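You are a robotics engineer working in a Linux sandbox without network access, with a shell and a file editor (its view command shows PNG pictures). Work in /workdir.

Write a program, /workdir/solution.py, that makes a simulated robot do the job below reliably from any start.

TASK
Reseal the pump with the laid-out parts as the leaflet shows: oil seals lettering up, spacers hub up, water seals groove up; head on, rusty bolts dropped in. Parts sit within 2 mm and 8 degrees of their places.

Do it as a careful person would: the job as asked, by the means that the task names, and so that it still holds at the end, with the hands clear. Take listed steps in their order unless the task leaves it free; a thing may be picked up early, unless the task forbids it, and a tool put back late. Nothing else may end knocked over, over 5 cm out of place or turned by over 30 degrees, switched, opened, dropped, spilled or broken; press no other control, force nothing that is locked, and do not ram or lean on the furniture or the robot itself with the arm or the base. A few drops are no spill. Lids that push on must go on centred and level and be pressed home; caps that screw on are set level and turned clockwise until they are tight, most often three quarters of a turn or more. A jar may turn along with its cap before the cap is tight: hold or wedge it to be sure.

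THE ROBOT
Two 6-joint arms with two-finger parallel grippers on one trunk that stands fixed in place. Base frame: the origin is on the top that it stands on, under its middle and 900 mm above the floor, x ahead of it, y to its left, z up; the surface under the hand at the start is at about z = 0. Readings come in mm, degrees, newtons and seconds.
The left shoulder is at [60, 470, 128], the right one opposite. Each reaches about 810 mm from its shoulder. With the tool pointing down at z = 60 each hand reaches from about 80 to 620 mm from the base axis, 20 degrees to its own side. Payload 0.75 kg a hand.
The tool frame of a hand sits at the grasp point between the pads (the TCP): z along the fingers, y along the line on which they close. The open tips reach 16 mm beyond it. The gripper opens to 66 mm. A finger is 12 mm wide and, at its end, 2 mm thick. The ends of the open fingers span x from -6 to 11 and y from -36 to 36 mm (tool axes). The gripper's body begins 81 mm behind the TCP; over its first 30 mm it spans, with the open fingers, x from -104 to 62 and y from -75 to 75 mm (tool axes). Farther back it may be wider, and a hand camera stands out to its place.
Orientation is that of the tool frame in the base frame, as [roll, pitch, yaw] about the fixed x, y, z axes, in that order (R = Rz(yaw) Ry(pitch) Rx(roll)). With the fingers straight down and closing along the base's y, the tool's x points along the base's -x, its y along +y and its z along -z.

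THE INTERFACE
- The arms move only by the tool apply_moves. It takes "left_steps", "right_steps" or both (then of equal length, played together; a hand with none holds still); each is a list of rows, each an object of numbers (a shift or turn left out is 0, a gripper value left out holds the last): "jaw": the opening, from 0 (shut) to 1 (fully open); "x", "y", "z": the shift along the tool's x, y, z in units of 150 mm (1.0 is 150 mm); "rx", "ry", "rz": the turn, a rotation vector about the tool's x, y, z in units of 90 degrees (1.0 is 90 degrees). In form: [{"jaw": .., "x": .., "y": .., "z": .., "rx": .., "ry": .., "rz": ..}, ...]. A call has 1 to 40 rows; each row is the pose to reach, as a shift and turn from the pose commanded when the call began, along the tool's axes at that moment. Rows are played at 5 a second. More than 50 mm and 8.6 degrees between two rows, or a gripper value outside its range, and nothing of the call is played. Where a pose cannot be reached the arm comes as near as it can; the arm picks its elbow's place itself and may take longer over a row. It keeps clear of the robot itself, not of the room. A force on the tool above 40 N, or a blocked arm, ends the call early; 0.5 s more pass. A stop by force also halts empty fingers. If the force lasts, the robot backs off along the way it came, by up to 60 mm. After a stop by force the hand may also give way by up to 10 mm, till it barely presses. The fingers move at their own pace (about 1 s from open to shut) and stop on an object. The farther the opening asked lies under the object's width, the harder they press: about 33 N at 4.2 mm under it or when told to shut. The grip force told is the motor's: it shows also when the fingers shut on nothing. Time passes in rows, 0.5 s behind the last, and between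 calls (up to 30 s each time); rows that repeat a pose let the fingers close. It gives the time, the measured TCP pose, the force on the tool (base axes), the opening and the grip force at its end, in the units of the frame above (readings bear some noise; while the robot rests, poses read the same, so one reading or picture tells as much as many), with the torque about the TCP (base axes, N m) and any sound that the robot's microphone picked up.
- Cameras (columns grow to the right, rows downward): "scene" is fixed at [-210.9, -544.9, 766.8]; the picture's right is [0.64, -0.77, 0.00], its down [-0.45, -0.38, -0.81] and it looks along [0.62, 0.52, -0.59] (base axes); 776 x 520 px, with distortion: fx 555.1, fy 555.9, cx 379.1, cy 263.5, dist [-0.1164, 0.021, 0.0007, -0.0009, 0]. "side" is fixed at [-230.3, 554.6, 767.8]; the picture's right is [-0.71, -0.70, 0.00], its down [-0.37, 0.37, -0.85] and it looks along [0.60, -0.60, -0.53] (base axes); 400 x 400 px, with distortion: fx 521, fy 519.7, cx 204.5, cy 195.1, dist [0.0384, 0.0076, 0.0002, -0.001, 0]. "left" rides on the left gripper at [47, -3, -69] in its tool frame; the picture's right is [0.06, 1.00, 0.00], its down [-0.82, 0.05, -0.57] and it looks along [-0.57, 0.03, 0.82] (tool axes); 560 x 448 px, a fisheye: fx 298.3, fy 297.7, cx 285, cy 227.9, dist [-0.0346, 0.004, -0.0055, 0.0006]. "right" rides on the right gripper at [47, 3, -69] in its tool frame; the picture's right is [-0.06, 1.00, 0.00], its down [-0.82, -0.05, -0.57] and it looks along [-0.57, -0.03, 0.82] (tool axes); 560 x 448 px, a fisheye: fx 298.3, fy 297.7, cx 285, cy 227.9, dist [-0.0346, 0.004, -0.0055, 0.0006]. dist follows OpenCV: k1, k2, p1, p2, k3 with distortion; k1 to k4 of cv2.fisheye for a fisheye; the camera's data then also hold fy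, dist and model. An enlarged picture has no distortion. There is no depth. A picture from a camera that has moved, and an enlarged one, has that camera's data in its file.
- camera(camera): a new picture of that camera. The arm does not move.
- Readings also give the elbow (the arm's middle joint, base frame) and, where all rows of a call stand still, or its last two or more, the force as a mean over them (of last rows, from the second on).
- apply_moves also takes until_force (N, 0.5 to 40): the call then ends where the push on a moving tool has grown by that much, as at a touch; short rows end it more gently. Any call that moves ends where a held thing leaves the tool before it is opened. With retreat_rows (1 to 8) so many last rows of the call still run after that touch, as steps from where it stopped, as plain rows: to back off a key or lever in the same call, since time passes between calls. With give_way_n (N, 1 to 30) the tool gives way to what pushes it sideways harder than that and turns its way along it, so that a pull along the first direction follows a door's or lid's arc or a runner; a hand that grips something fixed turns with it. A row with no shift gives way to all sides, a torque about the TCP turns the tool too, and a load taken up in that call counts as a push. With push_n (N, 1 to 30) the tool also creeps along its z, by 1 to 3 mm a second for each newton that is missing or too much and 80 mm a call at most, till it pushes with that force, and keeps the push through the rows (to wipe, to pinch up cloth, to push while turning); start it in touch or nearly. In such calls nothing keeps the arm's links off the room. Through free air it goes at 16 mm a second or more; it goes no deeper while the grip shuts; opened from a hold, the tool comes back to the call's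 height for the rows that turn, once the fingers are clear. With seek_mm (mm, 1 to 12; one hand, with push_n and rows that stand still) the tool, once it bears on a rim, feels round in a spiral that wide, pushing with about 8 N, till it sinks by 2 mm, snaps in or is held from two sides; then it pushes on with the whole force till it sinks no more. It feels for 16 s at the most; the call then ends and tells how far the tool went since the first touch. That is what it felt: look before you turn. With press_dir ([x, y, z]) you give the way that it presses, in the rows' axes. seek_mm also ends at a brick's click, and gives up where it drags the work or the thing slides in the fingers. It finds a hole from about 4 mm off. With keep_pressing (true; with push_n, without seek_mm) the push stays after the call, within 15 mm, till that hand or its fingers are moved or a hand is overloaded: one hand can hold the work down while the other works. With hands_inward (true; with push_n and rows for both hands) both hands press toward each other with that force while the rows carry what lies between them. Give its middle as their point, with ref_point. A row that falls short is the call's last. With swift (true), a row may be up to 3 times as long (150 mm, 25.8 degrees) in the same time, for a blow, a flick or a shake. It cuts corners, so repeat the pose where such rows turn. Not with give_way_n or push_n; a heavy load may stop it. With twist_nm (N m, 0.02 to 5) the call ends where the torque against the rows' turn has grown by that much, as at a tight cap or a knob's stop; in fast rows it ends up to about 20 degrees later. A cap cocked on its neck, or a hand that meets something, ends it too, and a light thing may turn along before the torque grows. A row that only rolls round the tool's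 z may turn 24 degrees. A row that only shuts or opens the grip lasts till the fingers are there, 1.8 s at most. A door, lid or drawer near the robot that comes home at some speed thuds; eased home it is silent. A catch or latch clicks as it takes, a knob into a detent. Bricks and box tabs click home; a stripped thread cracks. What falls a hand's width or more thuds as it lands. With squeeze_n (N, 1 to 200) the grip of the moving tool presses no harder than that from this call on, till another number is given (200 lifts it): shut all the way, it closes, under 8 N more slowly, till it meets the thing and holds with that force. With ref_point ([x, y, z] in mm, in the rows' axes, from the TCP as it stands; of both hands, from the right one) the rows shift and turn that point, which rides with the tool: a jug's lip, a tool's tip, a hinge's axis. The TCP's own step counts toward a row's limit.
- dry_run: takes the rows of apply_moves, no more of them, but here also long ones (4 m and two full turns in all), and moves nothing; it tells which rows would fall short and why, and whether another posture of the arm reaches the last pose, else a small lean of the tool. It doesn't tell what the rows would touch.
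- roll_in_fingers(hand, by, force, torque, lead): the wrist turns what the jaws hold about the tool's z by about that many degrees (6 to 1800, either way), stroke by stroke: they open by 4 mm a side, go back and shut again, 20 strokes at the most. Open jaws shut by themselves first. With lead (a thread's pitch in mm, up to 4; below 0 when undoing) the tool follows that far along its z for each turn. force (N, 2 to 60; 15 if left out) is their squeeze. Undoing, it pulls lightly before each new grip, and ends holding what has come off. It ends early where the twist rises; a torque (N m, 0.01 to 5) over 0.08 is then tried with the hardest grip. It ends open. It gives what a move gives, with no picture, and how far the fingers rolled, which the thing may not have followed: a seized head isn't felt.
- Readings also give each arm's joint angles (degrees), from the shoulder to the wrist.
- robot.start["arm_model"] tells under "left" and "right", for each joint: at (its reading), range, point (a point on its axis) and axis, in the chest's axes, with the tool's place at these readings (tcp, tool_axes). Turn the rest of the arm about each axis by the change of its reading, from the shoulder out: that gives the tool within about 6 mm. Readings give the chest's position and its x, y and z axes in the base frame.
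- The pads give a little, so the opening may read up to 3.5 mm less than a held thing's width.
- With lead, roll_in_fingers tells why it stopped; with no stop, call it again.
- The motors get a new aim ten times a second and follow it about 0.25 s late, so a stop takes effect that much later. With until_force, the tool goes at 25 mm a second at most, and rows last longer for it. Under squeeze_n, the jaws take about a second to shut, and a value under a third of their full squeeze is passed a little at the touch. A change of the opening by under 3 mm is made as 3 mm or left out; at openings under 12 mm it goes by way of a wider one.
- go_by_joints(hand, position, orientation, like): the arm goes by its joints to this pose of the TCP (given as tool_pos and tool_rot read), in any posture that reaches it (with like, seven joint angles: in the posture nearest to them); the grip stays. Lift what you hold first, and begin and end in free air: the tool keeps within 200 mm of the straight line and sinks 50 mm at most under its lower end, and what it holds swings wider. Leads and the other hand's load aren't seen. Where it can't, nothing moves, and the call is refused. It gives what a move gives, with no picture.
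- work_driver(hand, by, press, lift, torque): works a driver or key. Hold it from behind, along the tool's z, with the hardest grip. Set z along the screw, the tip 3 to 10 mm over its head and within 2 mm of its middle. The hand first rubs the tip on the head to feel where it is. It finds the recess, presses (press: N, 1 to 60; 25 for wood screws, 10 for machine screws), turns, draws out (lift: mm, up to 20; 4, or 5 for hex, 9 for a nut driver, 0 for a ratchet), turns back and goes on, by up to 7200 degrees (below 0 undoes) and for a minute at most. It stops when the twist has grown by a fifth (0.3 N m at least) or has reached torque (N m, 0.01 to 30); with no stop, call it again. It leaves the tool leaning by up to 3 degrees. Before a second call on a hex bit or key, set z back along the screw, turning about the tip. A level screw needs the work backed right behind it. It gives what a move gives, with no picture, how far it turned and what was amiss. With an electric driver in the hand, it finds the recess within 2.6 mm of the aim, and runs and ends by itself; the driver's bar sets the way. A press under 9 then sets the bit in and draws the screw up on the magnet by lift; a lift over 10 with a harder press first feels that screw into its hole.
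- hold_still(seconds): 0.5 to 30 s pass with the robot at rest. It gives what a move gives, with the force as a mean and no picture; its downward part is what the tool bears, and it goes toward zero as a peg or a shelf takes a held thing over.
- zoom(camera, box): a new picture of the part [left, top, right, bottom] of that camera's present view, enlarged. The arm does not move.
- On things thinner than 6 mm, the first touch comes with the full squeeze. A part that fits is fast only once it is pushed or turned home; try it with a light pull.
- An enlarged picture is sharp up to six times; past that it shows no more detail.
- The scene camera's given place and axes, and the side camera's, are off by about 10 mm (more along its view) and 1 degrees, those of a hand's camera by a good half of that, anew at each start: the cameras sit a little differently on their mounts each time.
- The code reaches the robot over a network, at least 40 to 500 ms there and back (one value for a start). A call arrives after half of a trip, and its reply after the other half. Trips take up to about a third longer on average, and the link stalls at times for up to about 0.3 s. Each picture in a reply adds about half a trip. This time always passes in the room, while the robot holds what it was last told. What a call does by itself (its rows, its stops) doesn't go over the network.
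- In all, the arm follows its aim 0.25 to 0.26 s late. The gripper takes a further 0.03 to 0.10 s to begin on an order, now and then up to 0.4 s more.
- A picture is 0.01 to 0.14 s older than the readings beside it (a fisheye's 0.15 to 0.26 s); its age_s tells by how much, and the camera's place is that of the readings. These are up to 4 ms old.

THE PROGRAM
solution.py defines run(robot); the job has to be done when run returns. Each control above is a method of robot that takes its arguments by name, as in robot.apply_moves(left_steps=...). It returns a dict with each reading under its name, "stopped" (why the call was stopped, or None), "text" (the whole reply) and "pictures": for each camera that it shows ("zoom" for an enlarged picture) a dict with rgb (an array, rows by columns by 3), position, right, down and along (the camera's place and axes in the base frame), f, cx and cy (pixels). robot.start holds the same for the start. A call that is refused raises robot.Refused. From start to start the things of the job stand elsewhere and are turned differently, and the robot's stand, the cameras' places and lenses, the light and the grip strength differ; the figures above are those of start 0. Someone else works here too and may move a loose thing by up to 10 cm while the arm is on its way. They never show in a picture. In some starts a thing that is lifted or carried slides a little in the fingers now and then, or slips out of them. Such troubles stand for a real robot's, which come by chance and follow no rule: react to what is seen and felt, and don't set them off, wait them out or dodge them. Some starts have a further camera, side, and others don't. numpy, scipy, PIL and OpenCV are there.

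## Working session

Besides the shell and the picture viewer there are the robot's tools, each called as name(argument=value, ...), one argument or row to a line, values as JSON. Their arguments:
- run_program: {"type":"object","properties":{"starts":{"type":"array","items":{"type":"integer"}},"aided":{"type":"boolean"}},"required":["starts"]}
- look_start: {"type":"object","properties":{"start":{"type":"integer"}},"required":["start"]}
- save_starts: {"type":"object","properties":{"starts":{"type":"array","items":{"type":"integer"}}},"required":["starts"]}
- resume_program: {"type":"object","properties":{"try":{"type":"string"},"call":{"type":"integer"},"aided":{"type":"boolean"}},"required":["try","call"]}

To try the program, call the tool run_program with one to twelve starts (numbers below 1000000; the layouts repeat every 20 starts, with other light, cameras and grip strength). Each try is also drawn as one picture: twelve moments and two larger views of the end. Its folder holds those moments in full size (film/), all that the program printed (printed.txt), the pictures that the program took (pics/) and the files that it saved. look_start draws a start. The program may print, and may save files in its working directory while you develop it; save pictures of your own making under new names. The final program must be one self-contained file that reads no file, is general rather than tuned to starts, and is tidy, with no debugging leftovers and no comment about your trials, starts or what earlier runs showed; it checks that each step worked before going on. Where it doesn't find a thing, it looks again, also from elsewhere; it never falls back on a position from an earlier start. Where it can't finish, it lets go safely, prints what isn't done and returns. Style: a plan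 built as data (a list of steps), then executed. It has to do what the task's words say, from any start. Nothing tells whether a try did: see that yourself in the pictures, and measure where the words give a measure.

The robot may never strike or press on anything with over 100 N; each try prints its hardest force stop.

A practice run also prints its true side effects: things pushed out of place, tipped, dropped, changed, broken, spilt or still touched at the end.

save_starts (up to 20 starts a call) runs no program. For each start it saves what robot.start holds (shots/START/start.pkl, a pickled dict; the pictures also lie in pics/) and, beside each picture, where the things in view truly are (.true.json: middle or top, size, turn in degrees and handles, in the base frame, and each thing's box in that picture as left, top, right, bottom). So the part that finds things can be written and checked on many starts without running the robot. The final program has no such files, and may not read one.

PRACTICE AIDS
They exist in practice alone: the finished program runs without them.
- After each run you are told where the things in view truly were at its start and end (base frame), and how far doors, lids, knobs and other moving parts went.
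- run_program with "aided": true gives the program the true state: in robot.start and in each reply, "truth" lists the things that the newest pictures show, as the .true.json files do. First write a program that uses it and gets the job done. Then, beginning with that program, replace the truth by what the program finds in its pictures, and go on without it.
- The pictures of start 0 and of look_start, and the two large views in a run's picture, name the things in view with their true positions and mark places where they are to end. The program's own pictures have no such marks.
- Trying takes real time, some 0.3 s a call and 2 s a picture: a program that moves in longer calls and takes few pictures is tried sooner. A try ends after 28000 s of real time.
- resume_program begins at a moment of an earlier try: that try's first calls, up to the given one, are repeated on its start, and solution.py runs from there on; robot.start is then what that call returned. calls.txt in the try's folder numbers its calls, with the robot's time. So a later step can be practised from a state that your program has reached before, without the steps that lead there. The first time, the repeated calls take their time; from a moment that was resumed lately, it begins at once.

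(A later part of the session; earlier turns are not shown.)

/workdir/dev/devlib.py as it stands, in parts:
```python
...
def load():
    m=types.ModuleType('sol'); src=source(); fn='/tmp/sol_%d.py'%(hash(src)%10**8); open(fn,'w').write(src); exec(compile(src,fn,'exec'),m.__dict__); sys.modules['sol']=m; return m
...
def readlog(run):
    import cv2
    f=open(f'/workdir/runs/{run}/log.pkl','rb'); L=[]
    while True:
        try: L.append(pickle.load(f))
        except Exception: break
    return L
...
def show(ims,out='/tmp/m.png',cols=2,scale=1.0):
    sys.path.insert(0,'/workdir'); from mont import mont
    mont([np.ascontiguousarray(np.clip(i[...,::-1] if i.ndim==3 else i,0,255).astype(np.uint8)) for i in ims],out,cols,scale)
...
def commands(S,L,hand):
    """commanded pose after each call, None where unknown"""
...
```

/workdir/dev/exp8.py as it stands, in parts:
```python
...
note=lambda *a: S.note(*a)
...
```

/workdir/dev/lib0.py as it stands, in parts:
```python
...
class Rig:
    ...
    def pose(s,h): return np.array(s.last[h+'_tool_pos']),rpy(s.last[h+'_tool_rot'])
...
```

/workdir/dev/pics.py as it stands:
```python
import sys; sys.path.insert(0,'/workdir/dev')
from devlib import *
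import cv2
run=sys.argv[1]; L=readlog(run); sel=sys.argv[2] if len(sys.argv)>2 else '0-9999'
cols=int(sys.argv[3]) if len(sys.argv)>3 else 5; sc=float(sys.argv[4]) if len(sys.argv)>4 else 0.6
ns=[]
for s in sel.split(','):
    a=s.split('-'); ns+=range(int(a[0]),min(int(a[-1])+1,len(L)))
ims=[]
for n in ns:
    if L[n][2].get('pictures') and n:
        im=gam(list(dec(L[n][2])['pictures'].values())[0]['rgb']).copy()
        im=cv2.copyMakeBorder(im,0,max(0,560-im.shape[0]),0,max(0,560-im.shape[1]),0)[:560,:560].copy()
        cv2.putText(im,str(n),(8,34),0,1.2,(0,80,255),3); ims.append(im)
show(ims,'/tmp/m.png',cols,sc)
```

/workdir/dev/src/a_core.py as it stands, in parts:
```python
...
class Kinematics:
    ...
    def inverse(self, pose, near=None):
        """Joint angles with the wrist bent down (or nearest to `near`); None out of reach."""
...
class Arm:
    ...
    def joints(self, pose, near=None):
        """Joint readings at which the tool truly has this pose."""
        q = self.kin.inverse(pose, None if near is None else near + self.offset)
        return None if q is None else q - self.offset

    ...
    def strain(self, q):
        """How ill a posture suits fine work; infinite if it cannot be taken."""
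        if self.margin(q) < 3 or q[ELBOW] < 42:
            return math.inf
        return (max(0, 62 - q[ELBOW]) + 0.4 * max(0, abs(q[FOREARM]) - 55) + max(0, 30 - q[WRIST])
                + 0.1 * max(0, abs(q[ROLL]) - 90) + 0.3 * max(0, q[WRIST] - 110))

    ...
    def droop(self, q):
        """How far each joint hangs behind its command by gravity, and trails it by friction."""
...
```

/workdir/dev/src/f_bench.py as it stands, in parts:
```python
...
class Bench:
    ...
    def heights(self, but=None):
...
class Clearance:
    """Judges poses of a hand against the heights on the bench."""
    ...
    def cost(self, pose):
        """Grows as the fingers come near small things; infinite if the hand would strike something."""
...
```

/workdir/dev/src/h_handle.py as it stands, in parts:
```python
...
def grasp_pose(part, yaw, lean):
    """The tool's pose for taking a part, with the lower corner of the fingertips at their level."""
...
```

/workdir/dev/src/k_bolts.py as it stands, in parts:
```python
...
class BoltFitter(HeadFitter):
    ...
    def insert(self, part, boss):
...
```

View /tmp/m.png

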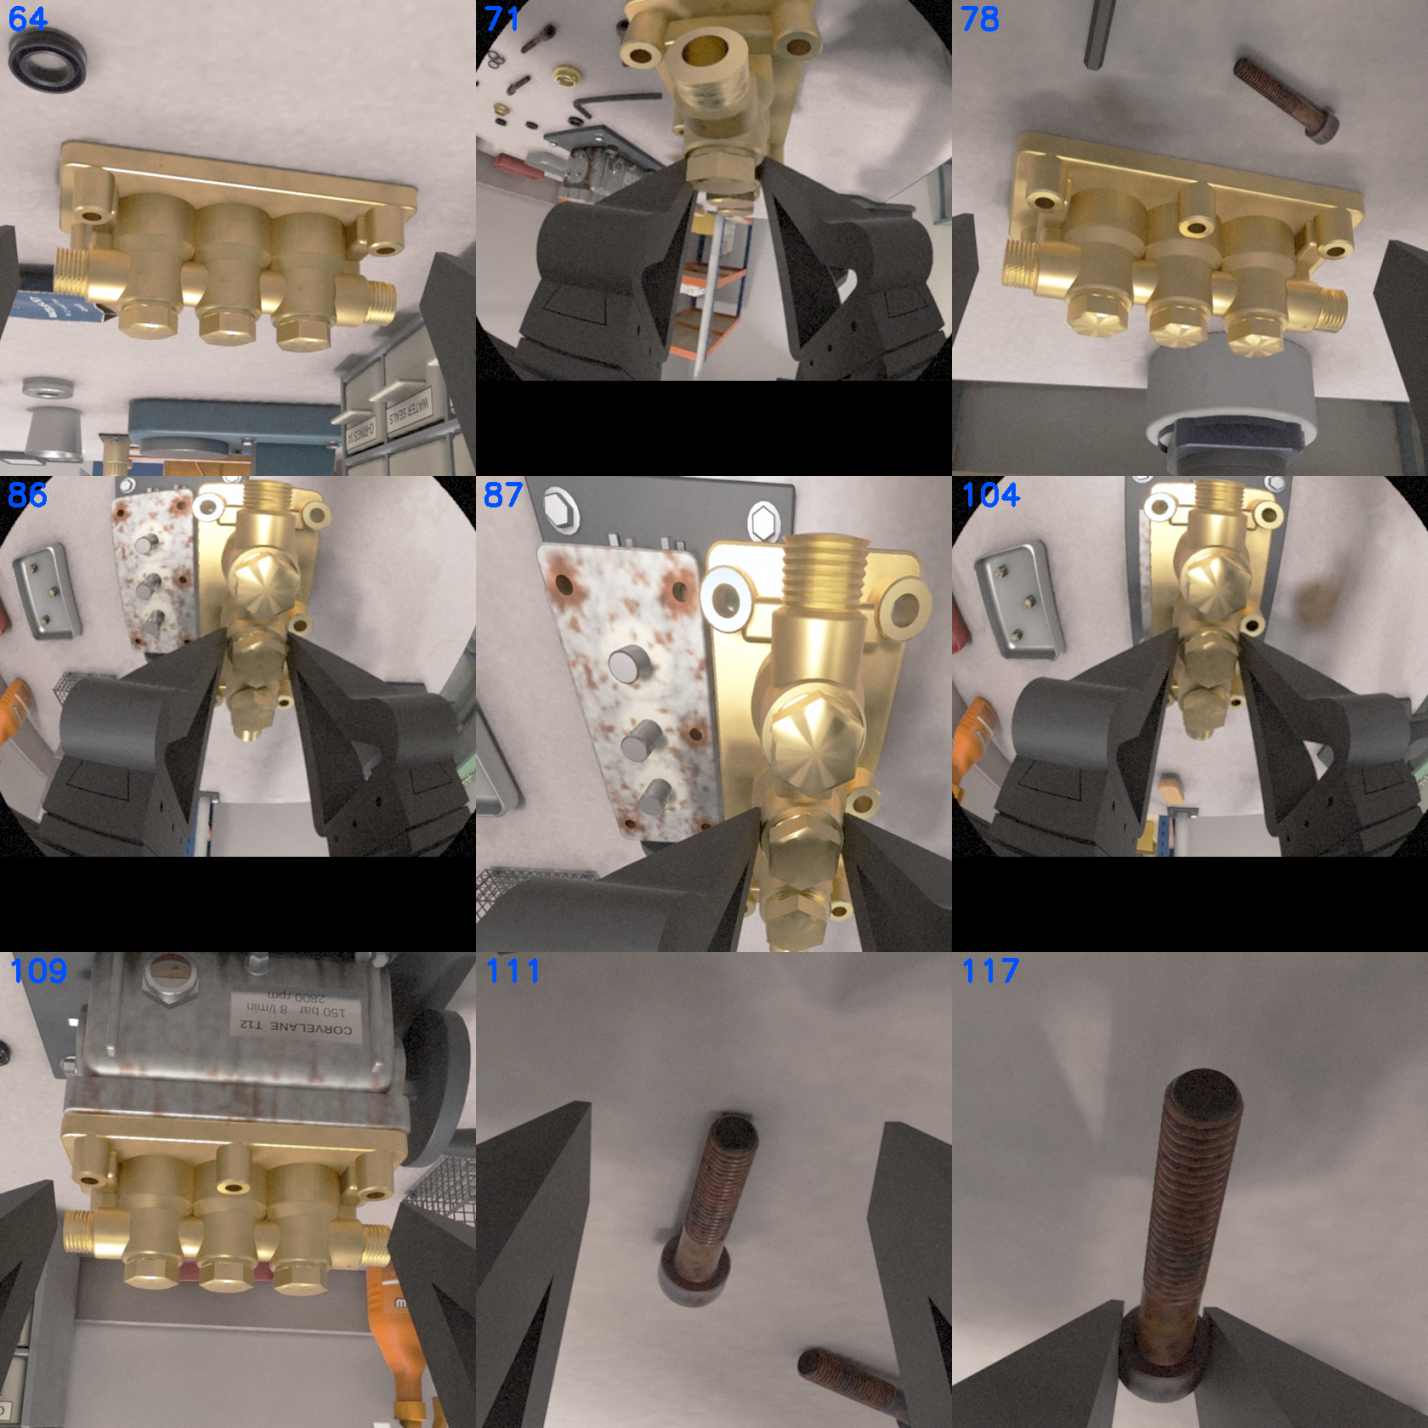

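```bash
cd /workdir; cat > /tmp/a.py <<'E'
import sys; sys.path.insert(0,'/workdir/dev')
from devlib import *
S=load()
for run,a,b in (('025_start0',83,105),('025_start1',84,105)):
    L=readlog(run); C=commands(S,L,'left'); w=pickle.load(open(f'/workdir/runs/{run}/ck_3.pkl','rb')); arm=w.left; last=None
    for n in range(a,b):
        r=L[n][2]
        if 'left_tool_pos' not in r or L[n][0]!='apply_moves': continue
        arm.note(r); qc=arm.kin.inverse(C[n],arm.q); arm.load=11; sag,fr=arm.droop(arm.q)
        print(n,len(L[n][1]['left_steps']),'dq',None if last is None else arm.q-last,'lead',qc-arm.q-sag,np.array(r['left_ft_force'])); last=arm.q.copy()
    print('q',arm.q,'sag',sag,'fr',fr)
E
python /tmp/a.py
```

```text
83 7 dq None lead [ 0.1  -1.22  0.04  0.07  0.2   0.11] [  0.8  -4.5 -20.8]
84 33 dq [-22.71 -10.84  -0.59  -3.93  17.71 124.79] lead [-0.1  -0.96  0.71  0.16  0.12  0.34] [ 10.  -15.9 -10.2]
85 11 dq [-6.77 -2.55  1.25 -1.03  3.18 37.65] lead [ 0.02  0.14  0.11  0.34 -0.14  0.01] [ -0.1  -0.1 -13.6]
88 10 dq [ -7.56   9.8  -12.79   0.3    2.42  -7.99] lead [ 0.1   1.43 -0.42  0.21  0.07  0.18] [-13.   11.5 -16.3]
89 5 dq [ 0.01  0.38  1.46 -0.02 -1.67  0.34] lead [ 0.38  1.26  0.62  0.02 -0.08  0.12] [ 1.  -0.3 -5.4]
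90 4 dq [ 0.02 -0.05  0.08  0.02 -0.16  0.13] lead [-0.02  0.05 -0.08  0.21  0.16 -0.13] [ 7.4 -7.2 -9.7]
91 4 dq [ 0.04  0.03 -0.06  0.14  0.03 -0.07] lead [-0.04 -0.03  0.06  0.03 -0.06  0.07] [  6.7  -4.8 -11.3]
92 4 dq [-0.03 -0.05 -0.01 -0.25 -0.23  0.18] lead [ 0.03  0.06  0.01  0.21  0.24 -0.18] [  2.   -2.6 -12. ]
93 4 dq [-0.01  0.   -0.14  0.21  0.07 -0.14] lead [0.01 0.   0.14 0.05 0.18 0.14] [  2.9  -3.1 -11.8]
94 4 dq [ 0.02 -0.04  0.02 -0.09  0.39  0.21] lead [-0.02  0.04 -0.02  0.16 -0.08 -0.21] [  1.9  -1.8 -12. ]
95 4 dq [-0.02 -0.03 -0.01  0.15 -0.09 -0.03] lead [ 0.02  0.03  0.02 -0.03  0.09  0.03] [ -0.2   0.1 -15.4]
96 10 dq [ 0.07  0.67  1.94 -0.44 -2.33 -0.07] lead [ 0.28  1.15  0.69  0.11 -0.09 -0.14] [ 1.1 -0.4 -4.8]
97 4 dq [ 0.03 -0.01  0.    0.14  0.17  0.11] lead [-0.03  0.   -0.    0.19 -0.21 -0.11] [ -0.4  -0.2 -14.4]
98 4 dq [ 0.04 -0.03 -0.01  0.03 -0.24  0.04] lead [-0.04  0.03  0.02  0.11  0.25 -0.04] [  3.2  -3.1 -12.9]
99 4 dq [-0.07 -0.04 -0.07  0.1   0.53 -0.1 ] lead [ 0.07  0.04  0.07 -0.07 -0.49  0.1 ] [ -3.6   3.9 -15.1]
100 4 dq [ 0.02  0.   -0.08 -0.18 -0.13  0.23] lead [-0.02 -0.    0.08  0.24 -0.29 -0.23] [  0.3   0.1 -14.3]
101 4 dq [-0.01 -0.03 -0.07  0.14 -0.06 -0.23] lead [0.01 0.03 0.07 0.05 0.06 0.23] [ -2.    1.5 -17.2]
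102 4 dq [ 0.01  0.02 -0.19 -0.02  0.46  0.08] lead [-0.01 -0.02  0.19  0.09 -0.53 -0.08] [  0.2   0.4 -14.7]
103 11 dq [ 0.16  0.65  1.94 -0.12 -2.67  0.21] lead [ 0.04  1.15  1.07  0.18 -0.65 -0.33] [ 0.   0.7 -4. ]
q [ 41.17  16.24  85.92  -7.55  81.1  130.  ] sag [ 0.   -2.24 -1.3  -0.32  0.09  0.  ] fr [0.14 1.11 0.63 0.21 0.18 0.1 ]
84 7 dq None lead [ 0.02 -0.84 -0.52  0.02  0.34  0.12] [  0.8  -3.6 -21.4]
85 33 dq [-24.93 -11.68   0.47  -4.44  18.02 120.67] lead [-0.13 -0.95  0.82  0.29  0.11  0.4 ] [ 11.7 -17.  -10.4]
86 9 dq [-5.65 -2.24  1.35 -0.84  2.39 28.38] lead [-0.15  0.15  0.1   0.46  0.07  0.11] [  1.9  -2.8 -10.9]
89 10 dq [ -6.99   9.78 -12.97   0.45   2.97  -6.65] lead [-0.18  1.35 -0.51  0.45  0.27 -0.11] [-12.7  12.4 -16.8]
90 5 dq [-0.03  0.04  1.7  -0.01 -1.88  0.17] lead [-0.05  1.48  0.31  0.45  0.3  -0.03] [-0.3 -0.6 -4.1]
91 4 dq [ 0.04  0.05 -0.01 -0.19  0.36 -0.06] lead [-0.04 -0.05  0.01  0.17 -0.42  0.06] [  1.5  -1.6 -13.6]
92 4 dq [-0.01  0.02 -0.1  -0.17 -0.29 -0.01] lead [ 0.01 -0.01  0.1   0.27 -0.1   0.01] [  2.6  -2.7 -13. ]
93 4 dq [-0.   -0.1   0.02  0.25  0.39 -0.03] lead [ 0.    0.1  -0.02  0.02 -0.39  0.03] [ -3.7   2.5 -14.4]
94 4 dq [-0.    0.01 -0.04 -0.23 -0.43  0.01] lead [ 0.   -0.01  0.04  0.26  0.03 -0.01] [  2.5  -3.  -12.9]
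95 4 dq [-0.02  0.02 -0.1   0.23  0.54 -0.05] lead [ 0.02 -0.02  0.1   0.03 -0.48  0.05] [ -3.    2.9 -15.5]
96 4 dq [-0.    0.01 -0.08 -0.08  0.13 -0.02] lead [ 0.   -0.01  0.07  0.15 -0.5   0.01] [ -2.4   2.8 -14.9]
97 11 dq [-0.03  0.68  1.69  0.33 -2.38  0.37] lead [ 0.01  1.18  0.88  0.3  -0.35 -0.1 ] [-0.9  0.5 -6.3]
98 4 dq [ 0.04  0.    0.06 -0.59  0.17  0.08] lead [-0.04 -0.   -0.06  0.47 -0.24 -0.08] [ -0.7   1.  -13.5]
99 4 dq [-0.02  0.01 -0.08  0.16 -0.04  0.06] lead [ 0.02 -0.01  0.08  0.23 -0.25 -0.06] [  1.1  -1.  -12.8]
100 4 dq [-0.   -0.01 -0.06  0.15  0.1   0.07] lead [ 0.    0.01  0.06  0.12 -0.1  -0.07] [  1.1  -1.  -13.8]
101 4 dq [-0.01 -0.05 -0.03 -0.14  0.06 -0.02] lead [ 0.01  0.05  0.03  0.27 -0.06  0.02] [ -1.8   1.7 -14.4]
102 4 dq [ 0.03 -0.04  0.01  0.08 -0.03  0.02] lead [-0.03  0.04 -0.01  0.21  0.03 -0.02] [  0.5   0.8 -13.9]
103 4 dq [-0.01 -0.05 -0.02  0.08  0.   -0.02] lead [ 0.01  0.04  0.02  0.07 -0.    0.02] [ -2.3   1.2 -16.7]
104 11 dq [ 0.01  0.35  1.91  0.1  -2.56  0.  ] lead [-0.02  1.48  1.06  0.45 -0.5  -0.3 ] [ 4.6 -6.1  5.1]
q [ 41.46  16.95  84.9   -9.85  82.79 129.08] sag [ 0.   -2.25 -1.29 -0.43  0.13  0.  ] fr [0.14 1.11 0.62 0.24 0.2  0.1 ]
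```

```bash
cd /workdir; for k in 4 8 14; do echo "=== $k"; awk '/CHECKPOINT 0/{f=1} f' runs/025_start$k/out.txt | grep -v "inspect\|spacers\|down\|hold\|plunger" | cut -c1-330 | grep -v "^.[0-9]*. fetch\|reloc.* 0.[789].$" ; done; tail -12 runs/025_start4/out.txt; tail -3 runs/025_start8/out.txt | cut -c1-300
```

```text
=== 4
[61] CHECKPOINT 0
[74] hooked [ 0.01 -0.24 -0.72]
[79] RESULT oil seal 0 [ 0.24 -0.03 -1.26] tilt 3.57 -87 0.92
[105] hooked [-0.15 -0.73 -0.97]
[110] RESULT oil seal 1 [ 0.2   0.58 18.46] tilt 8.43 -106 0.60
[127] hooked [-0.45 -0.31 -1.36]
[132] RESULT oil seal 1 [-0.2   0.24 -0.86] tilt 3.87 90 0.75
[159] hooked [-0.34 -0.79 -0.74]
[164] RESULT oil seal 2 [ 0.06 -0.46 -1.39] tilt 2.93 -87 0.92
[177] hooked [-0.18  1.19 -2.36]
[182] RESULT spacer 0 [-0.    0.24  0.04] tilt 0.20 50 0.85
[195] hooked [ 0.15  0.44 -1.57]
[200] RESULT spacer 1 [-0.54 -0.02 -0.41] tilt 0.16 61 0.83
[228] hooked [-0.14  0.64 -1.68]
[233] RESULT spacer 2 [-1.12 -0.03 -0.45] tilt 0.60 -6 0.83
[248] hooked [-0.35  0.78 -1.7 ]
[253] RESULT spacer 2 [-0.64 -0.07 -0.72] tilt 0.45 -24 0.83
[253] CHECKPOINT 1
[260] RESULT next drag 1.50
[265] hooked [ 0.31 -0.94 -2.19]
[270] RESULT water seal 1 [-0.46  0.23  6.74] tilt 13.07 4 0.82
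=== 8
[63] CHECKPOINT 0
=== 14
[68] CHECKPOINT 0
[82] hooked [-0.12 -0.15 -0.76]
[87] RESULT oil seal 0 [-0.38  0.62 -0.62] tilt 2.47 103 0.74
[98] hooked [-0.13 -0.58 -0.68]
[103] RESULT oil seal 1 [-0.52 -0.86 -1.24] tilt 3.06 -89 0.91
[113] hooked [-0.31 -0.49 -0.64]
[118] RESULT oil seal 1 [-0.84 -0.78 -0.57] tilt 4.20 98 0.76
[132] hooked [-0.15 -1.17  0.18]
[137] RESULT oil seal 1 [-0.43 -0.55 -1.52] tilt 3.55 -85 0.92
[253] RESULT spacer 2 [-0.64 -0.07 -0.72] tilt 0.45 -24 0.83
[253] CHECKPOINT 1
[253] fetch water seal [339.15 131.01  -1.3 ] [0.70 30 0] [0.70 left 30 0]
[255] relocate water seal [339.28 130.9   -1.18] [ 0.13 -0.12  0.12] 0.47 0.97
[257] down [0.77 0.33 1.  ] 30 0
[260] hold water seal [ 2.3   0.58 18.45] [-1.2   0.58  2.36] 2.08 0.85 jaw 20.00
[260] RESULT next drag 1.50
[262] hold water seal [ 1.97  0.63 18.94] [-0.33  0.05  0.49] 0.56 0.87 jaw 20.00
[262] plunger 1 [ 0.26 -0.87 20.85] 0.90
[265] hooked [ 0.31 -0.94 -2.19]
[270] RESULT water seal 1 [-0.46  0.23  6.74] tilt 13.07 4 0.82
[282] hold water seal [ 3.04 -0.41 16.31] [ 0.22 -0.41 -0.45] 8.78 0.12 jaw 24.60
[63] stock [[head [512.5 108.5  24. ]] [water seal [ 347.55 -107.49    1.11]] [water seal [314.53 -45.43   2.84]] [water seal [267.57  51.93   4.59]] [oil seal [ 401.56 -123.81    0.32]] [oil seal [556.47   1.8    1.67]] [clean spacer [272. 123.   3.]] [clean spacer [404. 106.   3.]] [scuffed spacer
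[63] CHECKPOINT 0
[63] fetch oil seal [556.43   1.82  -1.33] None None
```

```bash
cd /workdir; cat > /tmp/a.py <<'E'
import sys; sys.path.insert(0,'/workdir/dev')
from devlib import *
for run,a,b in (('025_start4',256,283),('024_start16',330,341),('024_start16',378,390),('024_start16',448,460)):
    L=readlog(run); print(run)
    for n in range(a,b):
        r=L[n][2]
        if L[n][0]!='apply_moves': continue
        j=L[n][1]['left_steps'][-1].get('jaw')
        if j is not None: print(' %d: %.1f>%.1f F%.0f'%(n,j*66,r['left_gripper_width'],r['left_gripper_force']),end='')
    print()
E
python /tmp/a.py; python dev/pics.py 025_start4 262-282,110,79 3 0.8
```

```text
025_start4
 256: 29.2>29.3 F0 258: 20.0>20.0 F1 267: 26.6>26.7 F0 269: 40.0>39.7 F0 271: 27.2>27.8 F0 273: 20.0>20.6 F3 274: 24.2>24.6 F0 275: 20.0>20.6 F3 276: 24.2>24.6 F0 277: 20.0>20.6 F3 278: 24.2>24.6 F0 279: 20.0>20.6 F3 280: 24.2>24.6 F0
024_start16
 331: 20.0>18.4 F3 332: 24.2>24.4 F0 333: 20.0>18.4 F3 334: 24.2>24.4 F0 335: 20.0>18.5 F3 336: 24.2>24.5 F0 337: 20.0>19.9 F1 338: 24.2>23.9 F0
024_start16
 378: 29.2>29.5 F0 380: 20.0>18.5 F3 381: 24.2>24.5 F0 382: 20.0>18.5 F3 383: 24.2>24.5 F0 384: 20.0>19.7 F1 385: 24.2>24.7 F0 386: 20.0>19.7 F0 387: 24.2>24.7 F0
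024_start16
 450: 20.0>20.6 F4 451: 24.2>24.7 F0 452: 20.0>20.6 F3 453: 24.2>24.7 F0 454: 20.0>20.6 F3 455: 24.2>24.7 F0 456: 20.0>20.6 F3 457: 24.2>24.6 F0
```

View /tmp/m.png

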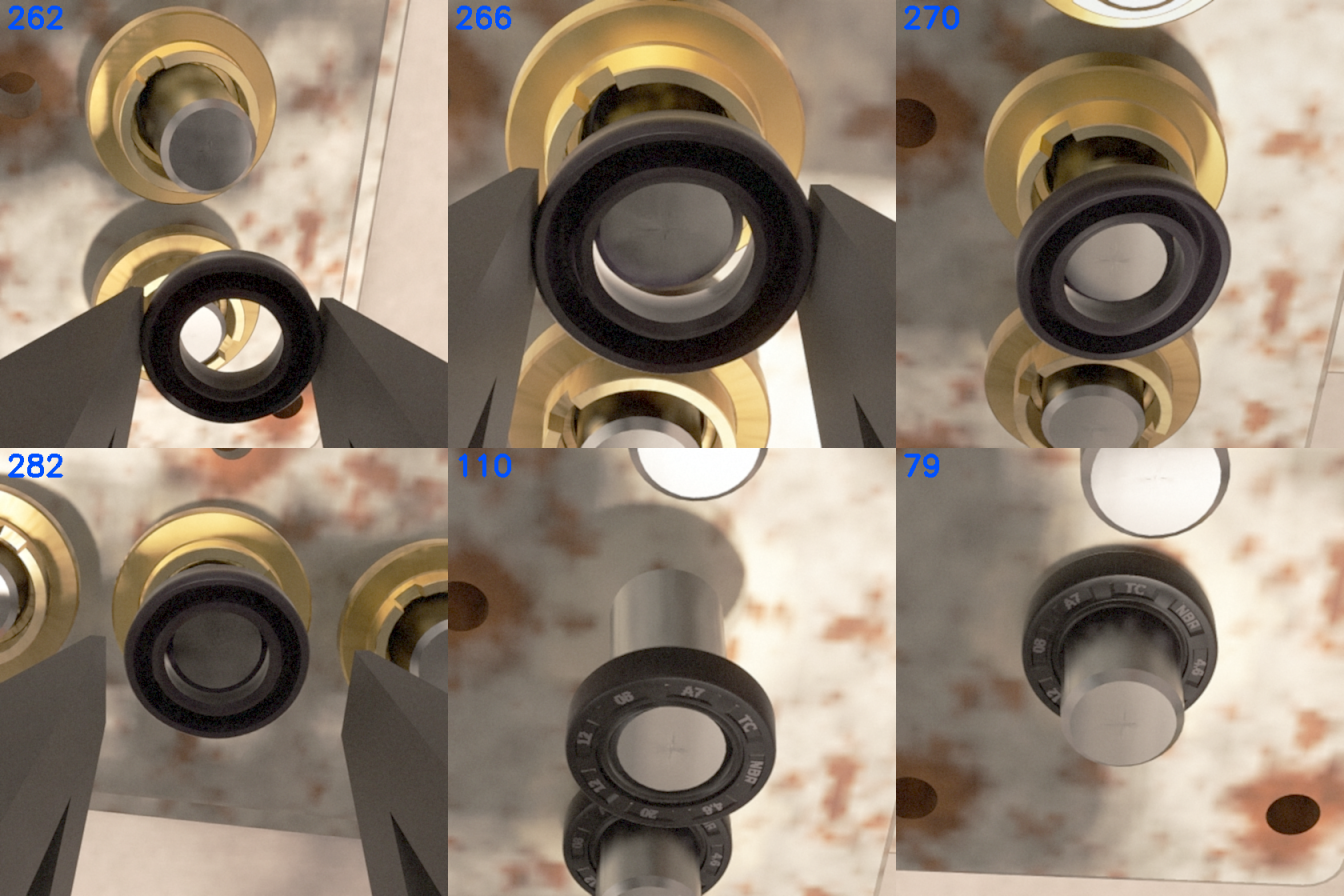

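```bash
cd /workdir; cat > /tmp/a.py <<'E'
import sys; sys.path.insert(0,'/workdir/dev')
from devlib import *
S=load(); S.note=print; S.OPT={}
from sol import *
w=pickle.load(open('/workdir/runs/025_start8/ck_0.pkl','rb')); p=[p for p in w.parts if p.kind=='oil seal' and p.pose.p[0]>500][0]
c=Clearance(w.bench,29,p)
for arm in w.arms:
  for lean in (-45,-40,-35,-30,-25,-20):
    s=''
    for yaw in range(-90,91,10):
        g=grasp_pose(p,yaw,lean); st=arm.strain(arm.joints(g))
        if st<math.inf: s+=' %d:%.0f/%.0f'%(yaw,st,c.cost(g))
    print(arm.hand,lean,s)
h=w.bench.heights(); show([np.clip(h*3,0,255)[::-1,::-1]],cols=1)
E
python /tmp/a.py
```

```text
left -45  -80:12/inf -70:4/inf -60:0/inf -50:6/inf -40:7/inf -30:3/inf -20:2/inf -10:9/inf
left -40  -80:19/inf -70:11/inf -60:5/inf -50:2/inf -40:2/inf -30:4/inf -20:8/inf -10:16/inf
left -35  -70:19/inf -60:13/inf -50:10/inf -40:10/inf -30:12/inf -20:17/inf
left -30 
left -25 
left -20 
right -45  10:10/inf 20:3/inf 30:4/inf 40:9/inf 50:8/inf 60:2/inf 70:4/inf 80:13/inf
right -40  10:17/inf 20:9/inf 30:5/inf 40:3/inf 50:3/inf 60:6/inf 70:11/inf
right -35  20:18/inf 30:13/inf 40:11/inf 50:11/inf 60:14/inf 70:20/inf
right -30 
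right -25 
right -20 
```

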